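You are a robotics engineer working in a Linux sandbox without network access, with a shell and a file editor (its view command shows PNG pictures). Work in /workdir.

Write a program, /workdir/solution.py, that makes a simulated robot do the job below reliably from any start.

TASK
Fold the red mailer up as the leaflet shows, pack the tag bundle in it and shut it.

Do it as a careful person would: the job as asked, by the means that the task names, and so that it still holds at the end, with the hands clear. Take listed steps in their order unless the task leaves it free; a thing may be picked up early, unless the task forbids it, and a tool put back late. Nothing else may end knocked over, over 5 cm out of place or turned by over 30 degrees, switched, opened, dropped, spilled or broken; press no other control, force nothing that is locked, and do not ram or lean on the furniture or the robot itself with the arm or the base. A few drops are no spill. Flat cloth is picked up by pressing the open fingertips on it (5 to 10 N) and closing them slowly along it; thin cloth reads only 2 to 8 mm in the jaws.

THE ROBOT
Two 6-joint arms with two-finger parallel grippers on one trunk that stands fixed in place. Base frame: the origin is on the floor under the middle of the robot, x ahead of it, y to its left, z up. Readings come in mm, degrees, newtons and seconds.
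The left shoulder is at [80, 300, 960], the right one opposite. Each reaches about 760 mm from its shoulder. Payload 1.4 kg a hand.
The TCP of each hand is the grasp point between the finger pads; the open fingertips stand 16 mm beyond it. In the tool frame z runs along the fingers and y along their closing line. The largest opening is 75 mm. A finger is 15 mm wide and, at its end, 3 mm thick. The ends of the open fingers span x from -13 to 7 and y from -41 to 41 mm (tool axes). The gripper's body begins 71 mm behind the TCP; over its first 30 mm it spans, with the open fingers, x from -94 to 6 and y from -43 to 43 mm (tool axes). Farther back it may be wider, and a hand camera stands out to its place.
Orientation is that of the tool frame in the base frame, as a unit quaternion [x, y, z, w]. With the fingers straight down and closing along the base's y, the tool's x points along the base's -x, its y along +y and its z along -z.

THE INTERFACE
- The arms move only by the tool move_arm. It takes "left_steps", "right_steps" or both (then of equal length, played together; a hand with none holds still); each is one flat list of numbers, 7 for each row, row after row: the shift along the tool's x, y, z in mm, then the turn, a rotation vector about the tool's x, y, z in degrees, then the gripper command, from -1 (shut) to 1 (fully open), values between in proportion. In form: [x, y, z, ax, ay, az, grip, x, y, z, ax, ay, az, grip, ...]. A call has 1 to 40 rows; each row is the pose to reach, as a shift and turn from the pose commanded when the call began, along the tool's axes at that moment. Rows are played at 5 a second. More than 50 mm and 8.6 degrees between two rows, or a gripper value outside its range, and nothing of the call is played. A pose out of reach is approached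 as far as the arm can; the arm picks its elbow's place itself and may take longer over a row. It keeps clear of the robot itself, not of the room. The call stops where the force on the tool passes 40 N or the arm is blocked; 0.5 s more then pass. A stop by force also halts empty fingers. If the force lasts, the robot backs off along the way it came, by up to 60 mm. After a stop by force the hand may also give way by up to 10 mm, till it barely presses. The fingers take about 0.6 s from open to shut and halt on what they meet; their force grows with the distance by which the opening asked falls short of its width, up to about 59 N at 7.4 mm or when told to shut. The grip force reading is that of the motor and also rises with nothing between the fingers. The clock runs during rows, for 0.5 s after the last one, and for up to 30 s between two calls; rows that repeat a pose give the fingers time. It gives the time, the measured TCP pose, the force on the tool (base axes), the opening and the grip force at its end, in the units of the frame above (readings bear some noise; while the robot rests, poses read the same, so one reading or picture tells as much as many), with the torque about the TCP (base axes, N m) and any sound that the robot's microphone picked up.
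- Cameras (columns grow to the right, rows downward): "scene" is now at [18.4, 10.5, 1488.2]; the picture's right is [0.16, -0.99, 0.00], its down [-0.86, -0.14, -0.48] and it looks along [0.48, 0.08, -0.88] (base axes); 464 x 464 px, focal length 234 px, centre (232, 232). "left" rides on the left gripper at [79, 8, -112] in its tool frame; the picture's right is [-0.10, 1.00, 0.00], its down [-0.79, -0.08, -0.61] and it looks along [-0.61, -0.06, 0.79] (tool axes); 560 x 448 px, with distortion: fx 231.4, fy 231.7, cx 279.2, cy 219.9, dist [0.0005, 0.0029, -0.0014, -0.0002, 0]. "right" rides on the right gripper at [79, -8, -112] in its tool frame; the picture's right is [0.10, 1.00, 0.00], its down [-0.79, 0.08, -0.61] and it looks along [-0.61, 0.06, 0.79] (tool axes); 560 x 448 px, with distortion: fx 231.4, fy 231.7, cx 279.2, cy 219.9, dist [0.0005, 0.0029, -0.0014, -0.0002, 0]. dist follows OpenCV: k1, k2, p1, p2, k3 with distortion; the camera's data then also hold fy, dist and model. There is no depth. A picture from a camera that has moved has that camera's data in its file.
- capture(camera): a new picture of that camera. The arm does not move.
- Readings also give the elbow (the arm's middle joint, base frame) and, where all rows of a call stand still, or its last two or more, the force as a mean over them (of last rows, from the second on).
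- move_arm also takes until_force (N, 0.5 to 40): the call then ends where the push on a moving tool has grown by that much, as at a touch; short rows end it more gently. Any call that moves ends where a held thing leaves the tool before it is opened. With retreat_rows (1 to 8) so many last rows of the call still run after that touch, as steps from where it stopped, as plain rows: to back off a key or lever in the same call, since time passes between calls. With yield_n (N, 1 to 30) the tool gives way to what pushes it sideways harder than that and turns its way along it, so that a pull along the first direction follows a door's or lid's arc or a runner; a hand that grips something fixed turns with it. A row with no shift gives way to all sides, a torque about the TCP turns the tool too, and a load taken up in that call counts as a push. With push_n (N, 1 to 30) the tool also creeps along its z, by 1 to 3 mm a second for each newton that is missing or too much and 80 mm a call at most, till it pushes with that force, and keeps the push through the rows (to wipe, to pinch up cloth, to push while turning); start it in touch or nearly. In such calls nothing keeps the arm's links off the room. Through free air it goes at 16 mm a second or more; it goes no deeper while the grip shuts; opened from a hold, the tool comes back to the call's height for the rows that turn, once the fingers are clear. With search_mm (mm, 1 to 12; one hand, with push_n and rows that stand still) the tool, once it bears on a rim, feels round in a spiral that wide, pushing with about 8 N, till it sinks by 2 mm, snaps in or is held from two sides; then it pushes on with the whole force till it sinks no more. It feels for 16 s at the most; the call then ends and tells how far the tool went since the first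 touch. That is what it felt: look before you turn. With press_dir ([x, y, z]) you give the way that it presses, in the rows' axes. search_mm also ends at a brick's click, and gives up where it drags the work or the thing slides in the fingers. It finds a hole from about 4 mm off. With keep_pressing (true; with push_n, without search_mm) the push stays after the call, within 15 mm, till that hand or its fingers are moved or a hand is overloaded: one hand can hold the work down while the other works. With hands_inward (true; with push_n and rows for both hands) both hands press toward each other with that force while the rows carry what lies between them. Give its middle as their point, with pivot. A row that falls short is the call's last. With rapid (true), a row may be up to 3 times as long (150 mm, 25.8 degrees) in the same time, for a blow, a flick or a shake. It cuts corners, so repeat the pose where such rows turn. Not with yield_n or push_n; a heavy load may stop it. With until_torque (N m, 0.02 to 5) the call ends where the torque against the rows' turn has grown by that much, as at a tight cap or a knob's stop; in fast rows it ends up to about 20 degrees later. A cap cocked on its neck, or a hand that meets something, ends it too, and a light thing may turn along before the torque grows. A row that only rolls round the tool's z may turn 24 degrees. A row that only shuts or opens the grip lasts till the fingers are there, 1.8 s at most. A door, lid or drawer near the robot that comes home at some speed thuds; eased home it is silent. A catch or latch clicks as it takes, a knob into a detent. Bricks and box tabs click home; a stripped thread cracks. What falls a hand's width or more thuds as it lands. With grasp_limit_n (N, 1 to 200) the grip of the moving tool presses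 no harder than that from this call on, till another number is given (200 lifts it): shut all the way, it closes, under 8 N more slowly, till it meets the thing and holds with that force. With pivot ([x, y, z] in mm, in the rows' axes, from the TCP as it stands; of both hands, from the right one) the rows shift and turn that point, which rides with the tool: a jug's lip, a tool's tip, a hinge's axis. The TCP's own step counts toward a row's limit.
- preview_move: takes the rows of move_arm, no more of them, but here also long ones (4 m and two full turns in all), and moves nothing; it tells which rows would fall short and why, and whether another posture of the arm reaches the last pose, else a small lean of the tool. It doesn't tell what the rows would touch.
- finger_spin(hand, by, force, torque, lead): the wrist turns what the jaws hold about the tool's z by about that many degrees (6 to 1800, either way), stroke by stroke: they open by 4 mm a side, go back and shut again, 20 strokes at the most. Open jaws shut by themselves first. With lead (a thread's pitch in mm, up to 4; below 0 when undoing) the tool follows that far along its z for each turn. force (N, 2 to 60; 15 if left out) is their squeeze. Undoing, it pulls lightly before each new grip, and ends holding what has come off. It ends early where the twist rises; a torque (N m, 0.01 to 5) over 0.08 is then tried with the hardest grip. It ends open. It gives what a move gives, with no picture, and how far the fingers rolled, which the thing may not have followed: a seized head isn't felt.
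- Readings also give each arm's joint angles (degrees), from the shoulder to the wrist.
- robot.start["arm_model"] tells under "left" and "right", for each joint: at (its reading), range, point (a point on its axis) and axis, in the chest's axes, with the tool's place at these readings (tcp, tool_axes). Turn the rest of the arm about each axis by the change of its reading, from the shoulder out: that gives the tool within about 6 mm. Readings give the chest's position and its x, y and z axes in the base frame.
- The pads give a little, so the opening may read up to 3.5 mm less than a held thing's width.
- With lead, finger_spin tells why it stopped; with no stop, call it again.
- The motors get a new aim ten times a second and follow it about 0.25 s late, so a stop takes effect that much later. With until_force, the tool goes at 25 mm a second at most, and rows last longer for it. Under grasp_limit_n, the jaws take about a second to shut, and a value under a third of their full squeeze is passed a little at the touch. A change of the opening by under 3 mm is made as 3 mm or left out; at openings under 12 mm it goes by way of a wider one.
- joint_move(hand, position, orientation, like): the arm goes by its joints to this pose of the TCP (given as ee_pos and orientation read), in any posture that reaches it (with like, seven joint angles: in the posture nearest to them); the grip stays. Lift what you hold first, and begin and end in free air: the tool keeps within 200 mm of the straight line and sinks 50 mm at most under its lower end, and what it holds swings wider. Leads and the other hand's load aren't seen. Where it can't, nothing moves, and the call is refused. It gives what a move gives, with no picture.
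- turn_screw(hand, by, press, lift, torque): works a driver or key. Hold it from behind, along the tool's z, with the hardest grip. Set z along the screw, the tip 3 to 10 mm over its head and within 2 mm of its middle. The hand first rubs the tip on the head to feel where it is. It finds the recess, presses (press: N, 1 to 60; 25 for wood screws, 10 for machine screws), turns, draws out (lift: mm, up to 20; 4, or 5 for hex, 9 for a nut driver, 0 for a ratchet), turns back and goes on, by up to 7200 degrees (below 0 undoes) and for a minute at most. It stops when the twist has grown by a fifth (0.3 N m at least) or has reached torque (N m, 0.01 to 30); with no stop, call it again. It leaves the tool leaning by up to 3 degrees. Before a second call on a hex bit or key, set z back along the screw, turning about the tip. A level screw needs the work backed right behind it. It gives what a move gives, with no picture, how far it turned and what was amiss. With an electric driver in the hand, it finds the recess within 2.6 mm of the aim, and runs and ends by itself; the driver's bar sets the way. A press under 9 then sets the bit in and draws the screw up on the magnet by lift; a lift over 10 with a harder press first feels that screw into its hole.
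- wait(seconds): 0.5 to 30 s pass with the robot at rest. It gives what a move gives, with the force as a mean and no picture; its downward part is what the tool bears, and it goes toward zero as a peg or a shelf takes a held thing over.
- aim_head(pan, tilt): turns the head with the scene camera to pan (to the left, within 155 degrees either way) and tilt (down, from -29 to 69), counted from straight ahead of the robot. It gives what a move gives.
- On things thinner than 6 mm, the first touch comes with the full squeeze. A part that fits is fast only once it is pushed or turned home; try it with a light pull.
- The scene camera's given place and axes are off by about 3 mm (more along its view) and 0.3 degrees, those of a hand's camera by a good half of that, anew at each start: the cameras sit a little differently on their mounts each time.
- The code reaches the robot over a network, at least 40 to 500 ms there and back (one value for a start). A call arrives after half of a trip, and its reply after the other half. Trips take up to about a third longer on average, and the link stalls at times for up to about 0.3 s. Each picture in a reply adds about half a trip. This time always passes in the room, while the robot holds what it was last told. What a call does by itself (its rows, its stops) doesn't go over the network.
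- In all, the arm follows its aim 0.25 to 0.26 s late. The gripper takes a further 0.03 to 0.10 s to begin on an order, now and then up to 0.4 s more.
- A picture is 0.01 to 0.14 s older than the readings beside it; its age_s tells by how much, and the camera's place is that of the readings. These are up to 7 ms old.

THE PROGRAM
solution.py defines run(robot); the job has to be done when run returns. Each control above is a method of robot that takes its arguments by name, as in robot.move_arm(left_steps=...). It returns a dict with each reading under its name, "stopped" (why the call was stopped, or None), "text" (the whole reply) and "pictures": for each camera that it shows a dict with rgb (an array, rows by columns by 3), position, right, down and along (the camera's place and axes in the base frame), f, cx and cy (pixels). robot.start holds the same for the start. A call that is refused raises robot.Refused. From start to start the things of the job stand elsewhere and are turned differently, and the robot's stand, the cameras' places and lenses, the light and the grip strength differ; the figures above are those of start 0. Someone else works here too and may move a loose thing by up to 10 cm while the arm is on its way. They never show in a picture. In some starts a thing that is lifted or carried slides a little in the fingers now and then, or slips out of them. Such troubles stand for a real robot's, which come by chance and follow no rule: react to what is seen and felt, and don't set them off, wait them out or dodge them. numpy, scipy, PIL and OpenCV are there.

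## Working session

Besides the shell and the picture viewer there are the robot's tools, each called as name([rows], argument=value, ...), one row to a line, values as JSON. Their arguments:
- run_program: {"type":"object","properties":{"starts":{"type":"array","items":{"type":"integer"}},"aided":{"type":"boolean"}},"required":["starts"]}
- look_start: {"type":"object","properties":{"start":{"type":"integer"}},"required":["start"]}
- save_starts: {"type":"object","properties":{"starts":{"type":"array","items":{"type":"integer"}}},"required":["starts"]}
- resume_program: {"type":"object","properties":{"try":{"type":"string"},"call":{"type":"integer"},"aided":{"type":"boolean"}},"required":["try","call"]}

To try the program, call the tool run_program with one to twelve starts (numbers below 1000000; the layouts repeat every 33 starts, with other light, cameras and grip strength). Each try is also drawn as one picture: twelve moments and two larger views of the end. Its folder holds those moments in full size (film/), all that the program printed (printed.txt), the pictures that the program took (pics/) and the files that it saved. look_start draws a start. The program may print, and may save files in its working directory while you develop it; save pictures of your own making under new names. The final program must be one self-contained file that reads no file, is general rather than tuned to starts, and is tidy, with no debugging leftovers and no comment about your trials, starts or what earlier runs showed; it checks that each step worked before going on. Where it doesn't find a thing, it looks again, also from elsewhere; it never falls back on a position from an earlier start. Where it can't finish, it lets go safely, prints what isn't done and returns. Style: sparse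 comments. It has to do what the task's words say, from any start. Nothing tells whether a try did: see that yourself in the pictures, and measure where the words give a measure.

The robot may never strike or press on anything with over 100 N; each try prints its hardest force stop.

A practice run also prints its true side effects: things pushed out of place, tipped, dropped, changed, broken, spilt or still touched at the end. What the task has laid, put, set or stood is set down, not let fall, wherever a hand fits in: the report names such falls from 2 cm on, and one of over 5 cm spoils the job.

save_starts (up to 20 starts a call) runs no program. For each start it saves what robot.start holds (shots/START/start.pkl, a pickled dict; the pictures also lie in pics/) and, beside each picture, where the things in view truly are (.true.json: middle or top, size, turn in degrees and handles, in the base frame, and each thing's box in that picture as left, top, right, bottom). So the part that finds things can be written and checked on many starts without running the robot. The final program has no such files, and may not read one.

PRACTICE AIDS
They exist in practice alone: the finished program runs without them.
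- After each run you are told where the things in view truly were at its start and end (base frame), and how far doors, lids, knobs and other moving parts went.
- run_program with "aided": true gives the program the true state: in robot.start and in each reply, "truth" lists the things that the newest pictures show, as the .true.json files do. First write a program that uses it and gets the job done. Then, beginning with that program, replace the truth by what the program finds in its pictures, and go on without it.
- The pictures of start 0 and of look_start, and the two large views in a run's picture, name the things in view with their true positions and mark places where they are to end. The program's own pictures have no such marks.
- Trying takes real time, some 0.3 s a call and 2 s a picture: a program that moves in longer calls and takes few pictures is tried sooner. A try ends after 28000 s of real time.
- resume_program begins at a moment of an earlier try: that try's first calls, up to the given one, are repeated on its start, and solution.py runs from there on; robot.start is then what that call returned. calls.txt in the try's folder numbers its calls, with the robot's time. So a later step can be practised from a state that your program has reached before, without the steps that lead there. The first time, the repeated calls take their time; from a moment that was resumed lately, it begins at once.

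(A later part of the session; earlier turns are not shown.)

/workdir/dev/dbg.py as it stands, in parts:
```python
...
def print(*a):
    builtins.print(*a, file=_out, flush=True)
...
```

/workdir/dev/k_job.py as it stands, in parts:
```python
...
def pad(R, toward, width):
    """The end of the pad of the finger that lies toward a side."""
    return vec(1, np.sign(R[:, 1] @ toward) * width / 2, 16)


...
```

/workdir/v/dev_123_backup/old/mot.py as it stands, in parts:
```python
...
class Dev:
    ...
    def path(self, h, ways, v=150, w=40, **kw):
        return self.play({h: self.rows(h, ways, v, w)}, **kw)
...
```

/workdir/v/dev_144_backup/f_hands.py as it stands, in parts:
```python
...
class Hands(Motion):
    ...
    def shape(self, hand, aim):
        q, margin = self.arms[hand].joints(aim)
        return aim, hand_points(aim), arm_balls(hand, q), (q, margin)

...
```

View /workdir/v/ends144.png

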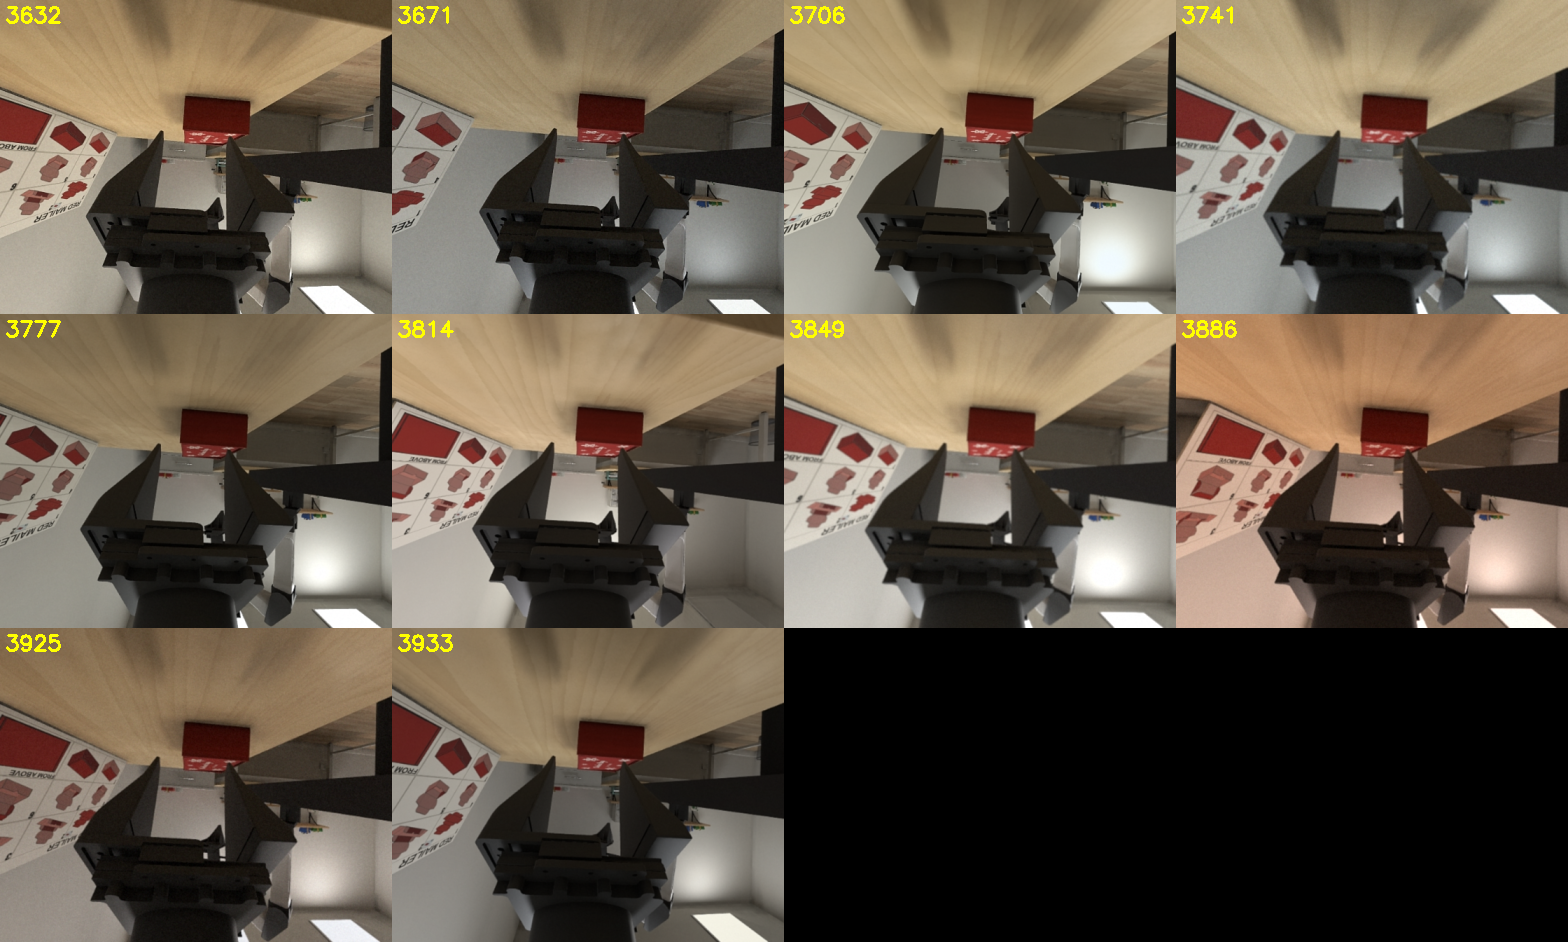

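View /workdir/v/packed144.png

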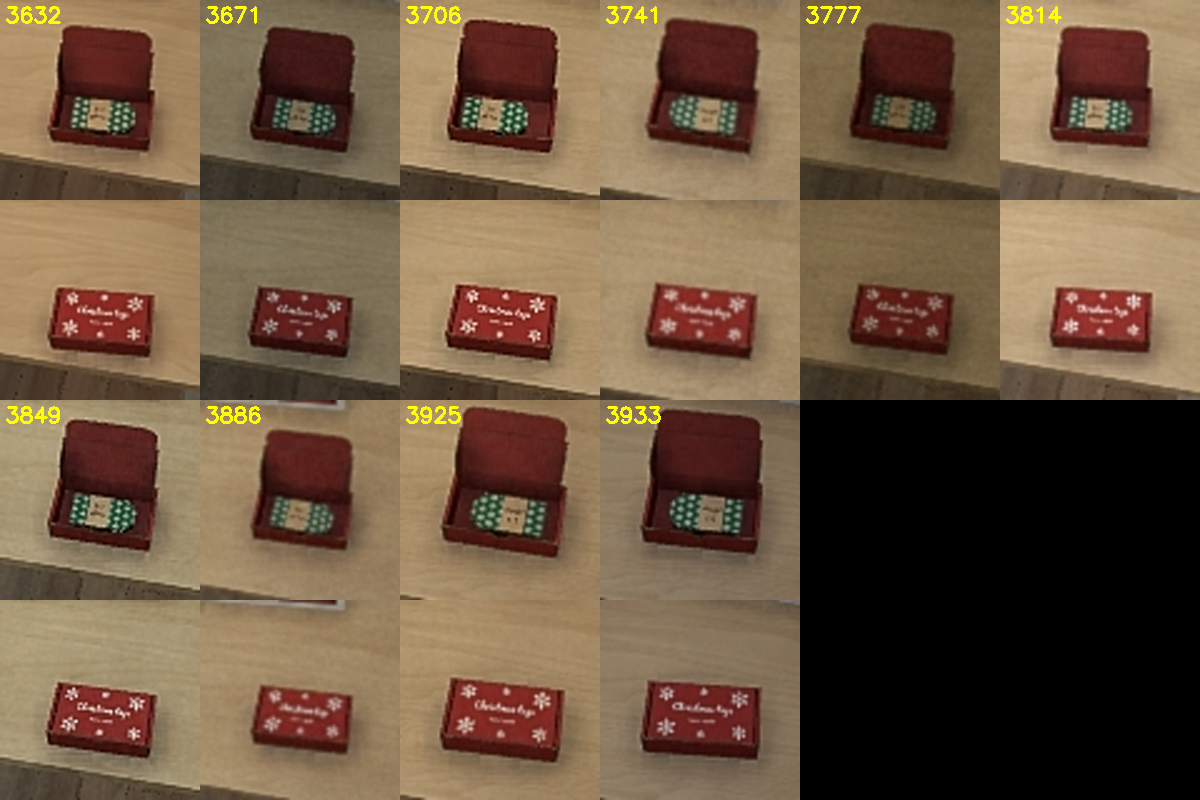

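```bash
cd /workdir && ls runs/144_start3777/pics/*_right.png | xargs -n1 basename | head -22 | tr '\n' ' '; echo; ls runs/144_start3777/pics/*_scene.png | xargs -n1 basename | head -12 | tr '\n' ' '; echo; sed -n 1,60p runs/144_start3777/calls.txt | tr '\n' ';'
```

```text
000_right.png 017_right.png 020_right.png 022_right.png 029_right.png 046_right.png 053_right.png 058_right.png 065_right.png 085_right.png 087_right.png 089_right.png 092_right.png 094_right.png 100_right.png 104_right.png 117_right.png 121_right.png 127_right.png 141_right.png 152_right.png 156_right.png 
000_scene.png 003_scene.png 004_scene.png 025_scene.png 026_scene.png 039_scene.png 040_scene.png 044_scene.png 051_scene.png 056_scene.png 063_scene.png 069_scene.png 
1 2.8 s move_arm;2 4.0 s aim_head;3 4.0 s capture;4 5.2 s capture;5 11.2 s move_arm;6 11.4 s capture;7 19.0 s move_arm;8 19.1 s capture;9 21.4 s move_arm;10 21.4 s capture;11 24.8 s move_arm;12 31.2 s move_arm;13 31.2 s capture;14 36.4 s move_arm;15 36.5 s capture;16 39.2 s move_arm;17 39.3 s capture;18 43.5 s move_arm;19 43.5 s capture;20 44.4 s capture;21 53.6 s move_arm;22 53.7 s capture;23 55.2 s move_arm;24 58.6 s move_arm;25 63.1 s move_arm;26 63.9 s move_arm;27 65.0 s move_arm;28 67.6 s move_arm;29 72.1 s move_arm;30 72.2 s capture;31 72.3 s capture;32 76.5 s move_arm;33 81.8 s move_arm;34 81.8 s capture;35 81.9 s capture;36 82.0 s capture;37 84.6 s move_arm;38 90.4 s move_arm;39 92.4 s move_arm;40 92.5 s capture;41 92.5 s capture;42 92.7 s capture;43 94.3 s move_arm;44 95.7 s move_arm;45 95.7 s capture;46 95.8 s capture;47 95.9 s capture;48 98.5 s move_arm;49 101.3 s move_arm;50 103.5 s move_arm;51 103.5 s capture;52 103.6 s capture;53 103.7 s capture;54 106.5 s move_arm;55 111.8 s move_arm;56 111.8 s capture;57 116.1 s move_arm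;58 116.1 s capture;59 119.2 s move_arm;60 119.3 s capture;xargs: basename: terminated by signal 13
xargs: basename: terminated by signal 13
```

```bash
cd /workdir && python3 - <<'EOF'
import cv2, numpy as np, json
d='runs/144_start3777/pics/'
ims=[]
for n in ('020_right','022_right','025_scene','026_scene','029_right','039_scene'):
    im=cv2.imread(d+n+'.png'); im=cv2.resize(im,(int(im.shape[1]*400/im.shape[0]),400)); im=np.pad(im,((0,0),(0,500-im.shape[1]),(0,0))); cv2.putText(im,n,(5,22),0,0.7,(0,255,255),2); ims.append(im)
cv2.imwrite('v/a.png',np.vstack([np.hstack(ims[:3]),np.hstack(ims[3:])]))
EOF
ls runs/144_start3777/film | head -20; sed -n 60,80p runs/144_start3777/calls.txt | tr '\n' ';'; sed -n 255,292p runs/144_start3777/calls.txt | tr '\n' ';'
```

```text
00_0s.png
01_82s.png
02_207s.png
03_294s.png
04_364s.png
05_436s.png
06_473s.png
07_525s.png
08_580s.png
09_634s.png
10_710s.png
11_715s.png
60 119.3 s capture;61 122.0 s move_arm;62 122.1 s capture;63 124.8 s move_arm;64 124.8 s capture;65 127.3 s move_arm;66 127.4 s capture;67 130.5 s move_arm;68 136.7 s move_arm;69 136.7 s capture;70 139.5 s move_arm;71 139.6 s capture;72 141.3 s move_arm;73 141.3 s capture;74 145.2 s move_arm;75 145.3 s capture;76 147.6 s move_arm;77 147.7 s capture;78 152.2 s move_arm;79 152.3 s capture;80 153.4 s capture;255 435.7 s capture;256 435.8 s capture;257 438.5 s move_arm;258 439.5 s move_arm;259 444.3 s move_arm;260 445.6 s move_arm;261 445.7 s capture;262 445.8 s capture;263 445.9 s capture;264 448.2 s move_arm;265 454.2 s move_arm;266 456.0 s move_arm;267 457.0 s move_arm;268 458.7 s move_arm;269 460.7 s move_arm;270 462.5 s move_arm;271 464.1 s move_arm;272 466.2 s move_arm;273 469.6 s move_arm;274 472.4 s move_arm;275 472.5 s capture;276 472.6 s capture;277 477.6 s move_arm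;278 477.6 s capture;279 479.1 s move_arm;280 484.4 s move_arm;281 486.6 s move_arm;282 491.0 s move_arm;283 491.1 s capture;284 495.9 s move_arm;285 495.9 s capture;286 497.4 s move_arm;287 500.8 s move_arm;288 504.8 s move_arm;289 504.8 s capture;290 504.9 s capture;291 507.8 s move_arm;292 510.3 s move_arm;
```

View /workdir/v/a.png

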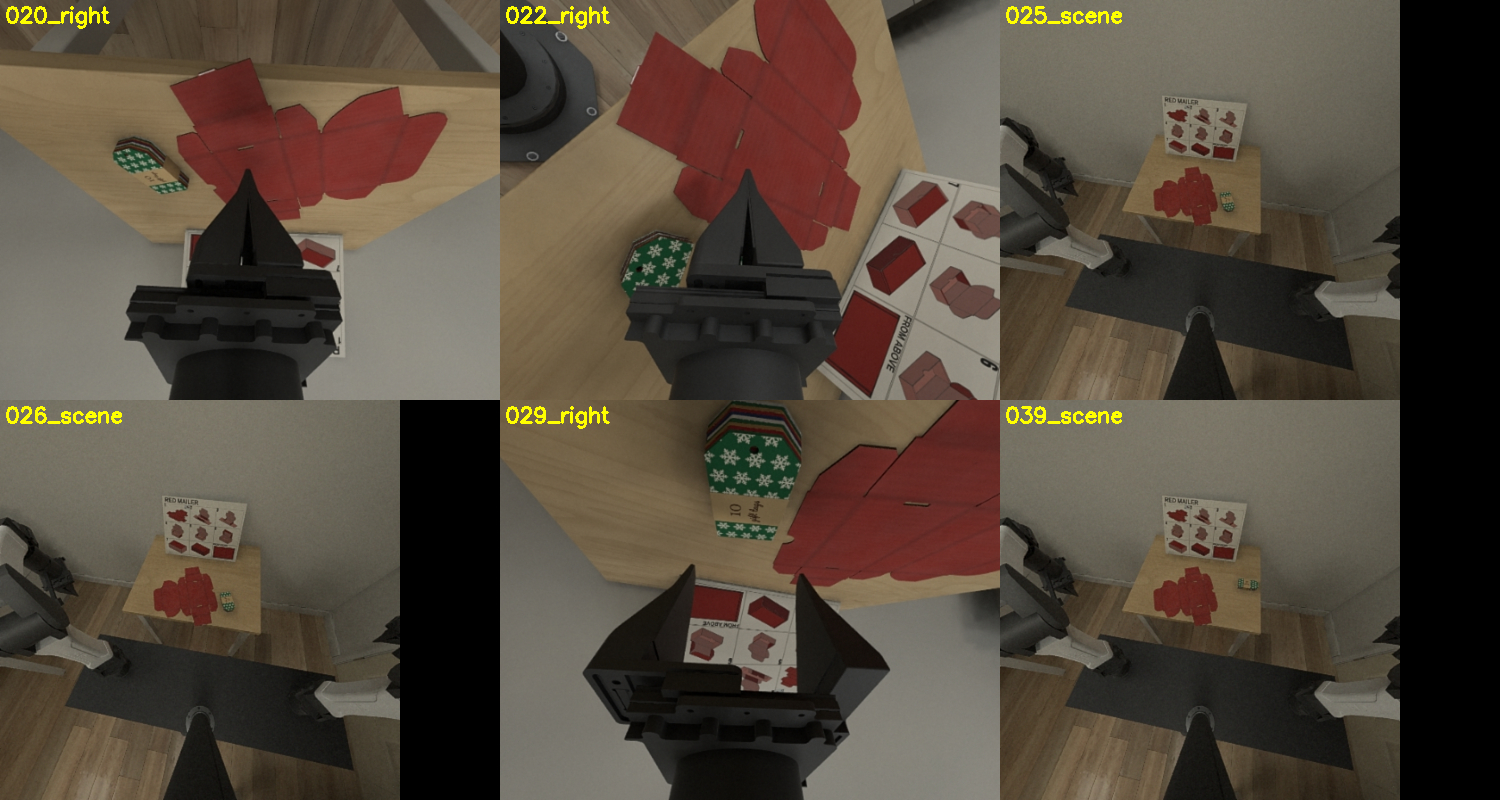

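```bash
cd /workdir && python3 - <<'EOF'
import cv2, numpy as np, glob, os
d='runs/144_start3777/pics/'
calls=[l.split() for l in open('runs/144_start3777/calls.txt')]
fs=sorted(glob.glob(d+'*.png'),key=lambda f:int(os.path.basename(f).split('_')[0]))
names=[os.path.basename(f)[:-4] for f in fs]
print([n for n in names if 235<=int(n.split('_')[0])<=300])
print(' ; '.join(' '.join(c) for c in calls[228:256]))
EOF
```

```text
['235_scene', '236_left', '238_scene', '239_left', '242_scene', '243_left', '245_scene', '246_left', '251_scene', '252_left', '253_right', '258_scene', '259_left', '260_right', '274_scene', '276_scene', '277_right', '279_scene', '280_right', '285_scene', '286_left', '287_right', '300_scene']
229 390.5 s capture ; 230 390.6 s capture ; 231 391.7 s move_arm ; 232 392.7 s move_arm ; 233 397.4 s move_arm ; 234 398.8 s move_arm ; 235 398.9 s capture ; 236 399.0 s capture ; 237 399.1 s capture ; 238 401.5 s move_arm ; 239 407.5 s move_arm ; 240 409.3 s move_arm ; 241 411.0 s move_arm ; 242 412.0 s move_arm ; 243 413.8 s move_arm ; 244 416.1 s move_arm ; 245 418.0 s move_arm ; 246 419.8 s move_arm ; 247 421.8 s move_arm ; 248 425.0 s move_arm ; 249 429.0 s move_arm ; 250 429.0 s capture ; 251 433.0 s move_arm ; 252 433.0 s capture ; 253 433.1 s capture ; 254 435.6 s move_arm ; 255 435.7 s capture ; 256 435.8 s capture
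```

```bash
cd /workdir && python3 - <<'EOF'
import cv2, numpy as np, glob, os
d='runs/144_start3777/pics/'
names=sorted((os.path.basename(f)[:-4] for f in glob.glob(d+'*.png')),key=lambda n:int(n.split('_')[0]))
pick=[n for n in names if 301<=int(n.split('_')[0])<=325][:6]; print(pick)
ims=[]
for n in pick:
    im=cv2.imread(d+n+'.png')
    if 'scene' in n: im=im[160:300,140:315]
    im=cv2.resize(im,(500,400)); cv2.putText(im,n,(5,22),0,0.7,(0,255,255),2); ims.append(im)
cv2.imwrite('v/a.png',np.vstack([np.hstack(ims[:3]),np.hstack(ims[3:])]))
EOF
```

```text
['301_scene', '303_right', '308_scene', '310_right', '314_scene', '315_right']
```

View /workdir/v/a.png

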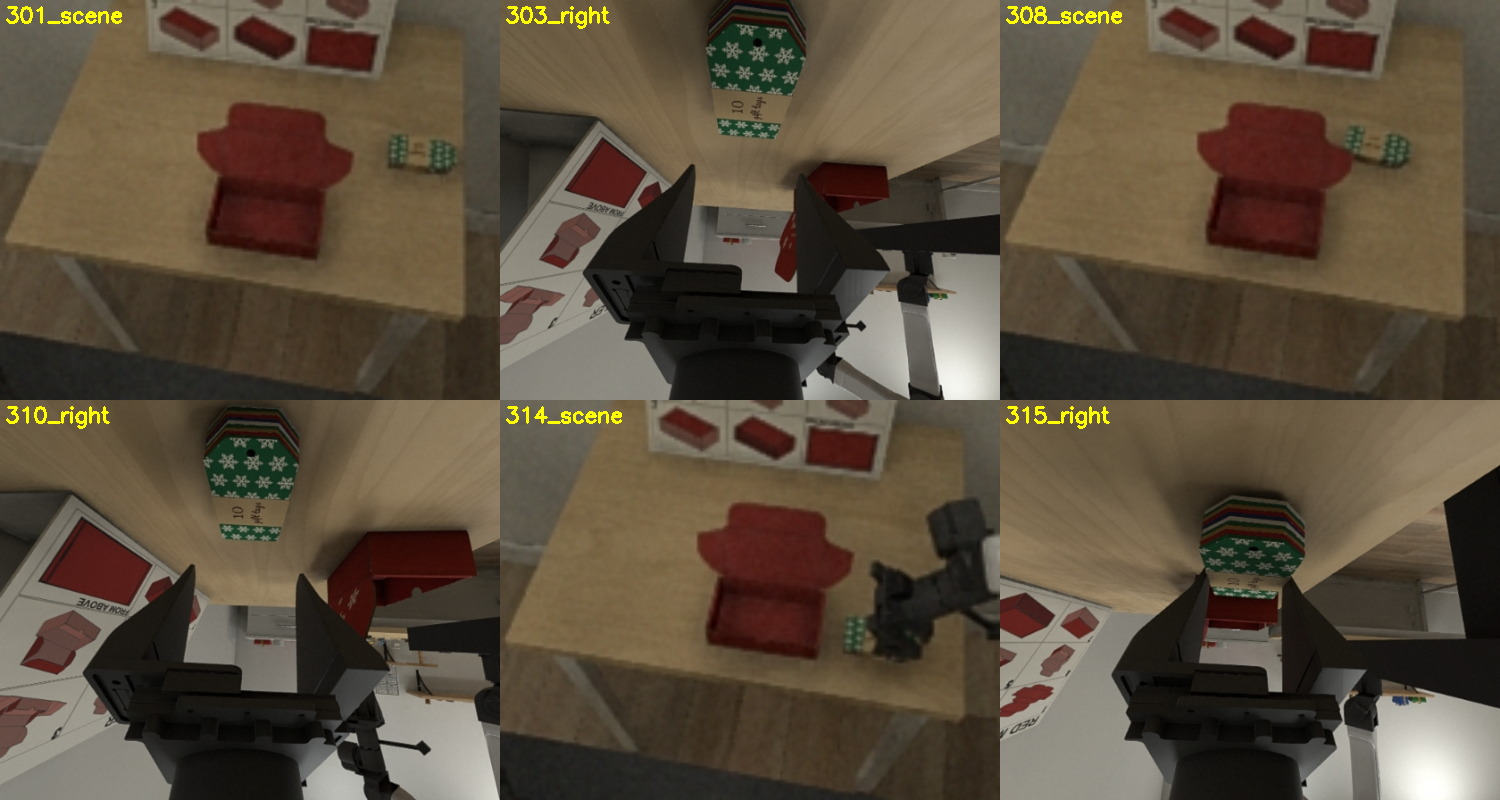

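```bash
cd /workdir && cmp solution.py v/final_144.py && python3 -m py_compile solution.py && echo "same file as tested"; grep -n "open(\|pickle\|imread\|truth\|#D" solution.py; grep -n "^import\|^from" solution.py
```

```text
same file as tested
7:import copy
8:from contextlib import suppress
9:from functools import partial
11:import cv2
12:import numpy as np
13:from scipy.ndimage import maximum_filter1d
14:from scipy.optimize import least_squares
15:from scipy.sparse import csr_matrix
16:from scipy.sparse.csgraph import dijkstra
17:from scipy.spatial import ConvexHull
18:from scipy.spatial.distance import cdist
19:from scipy.spatial.transform import Rotation
```

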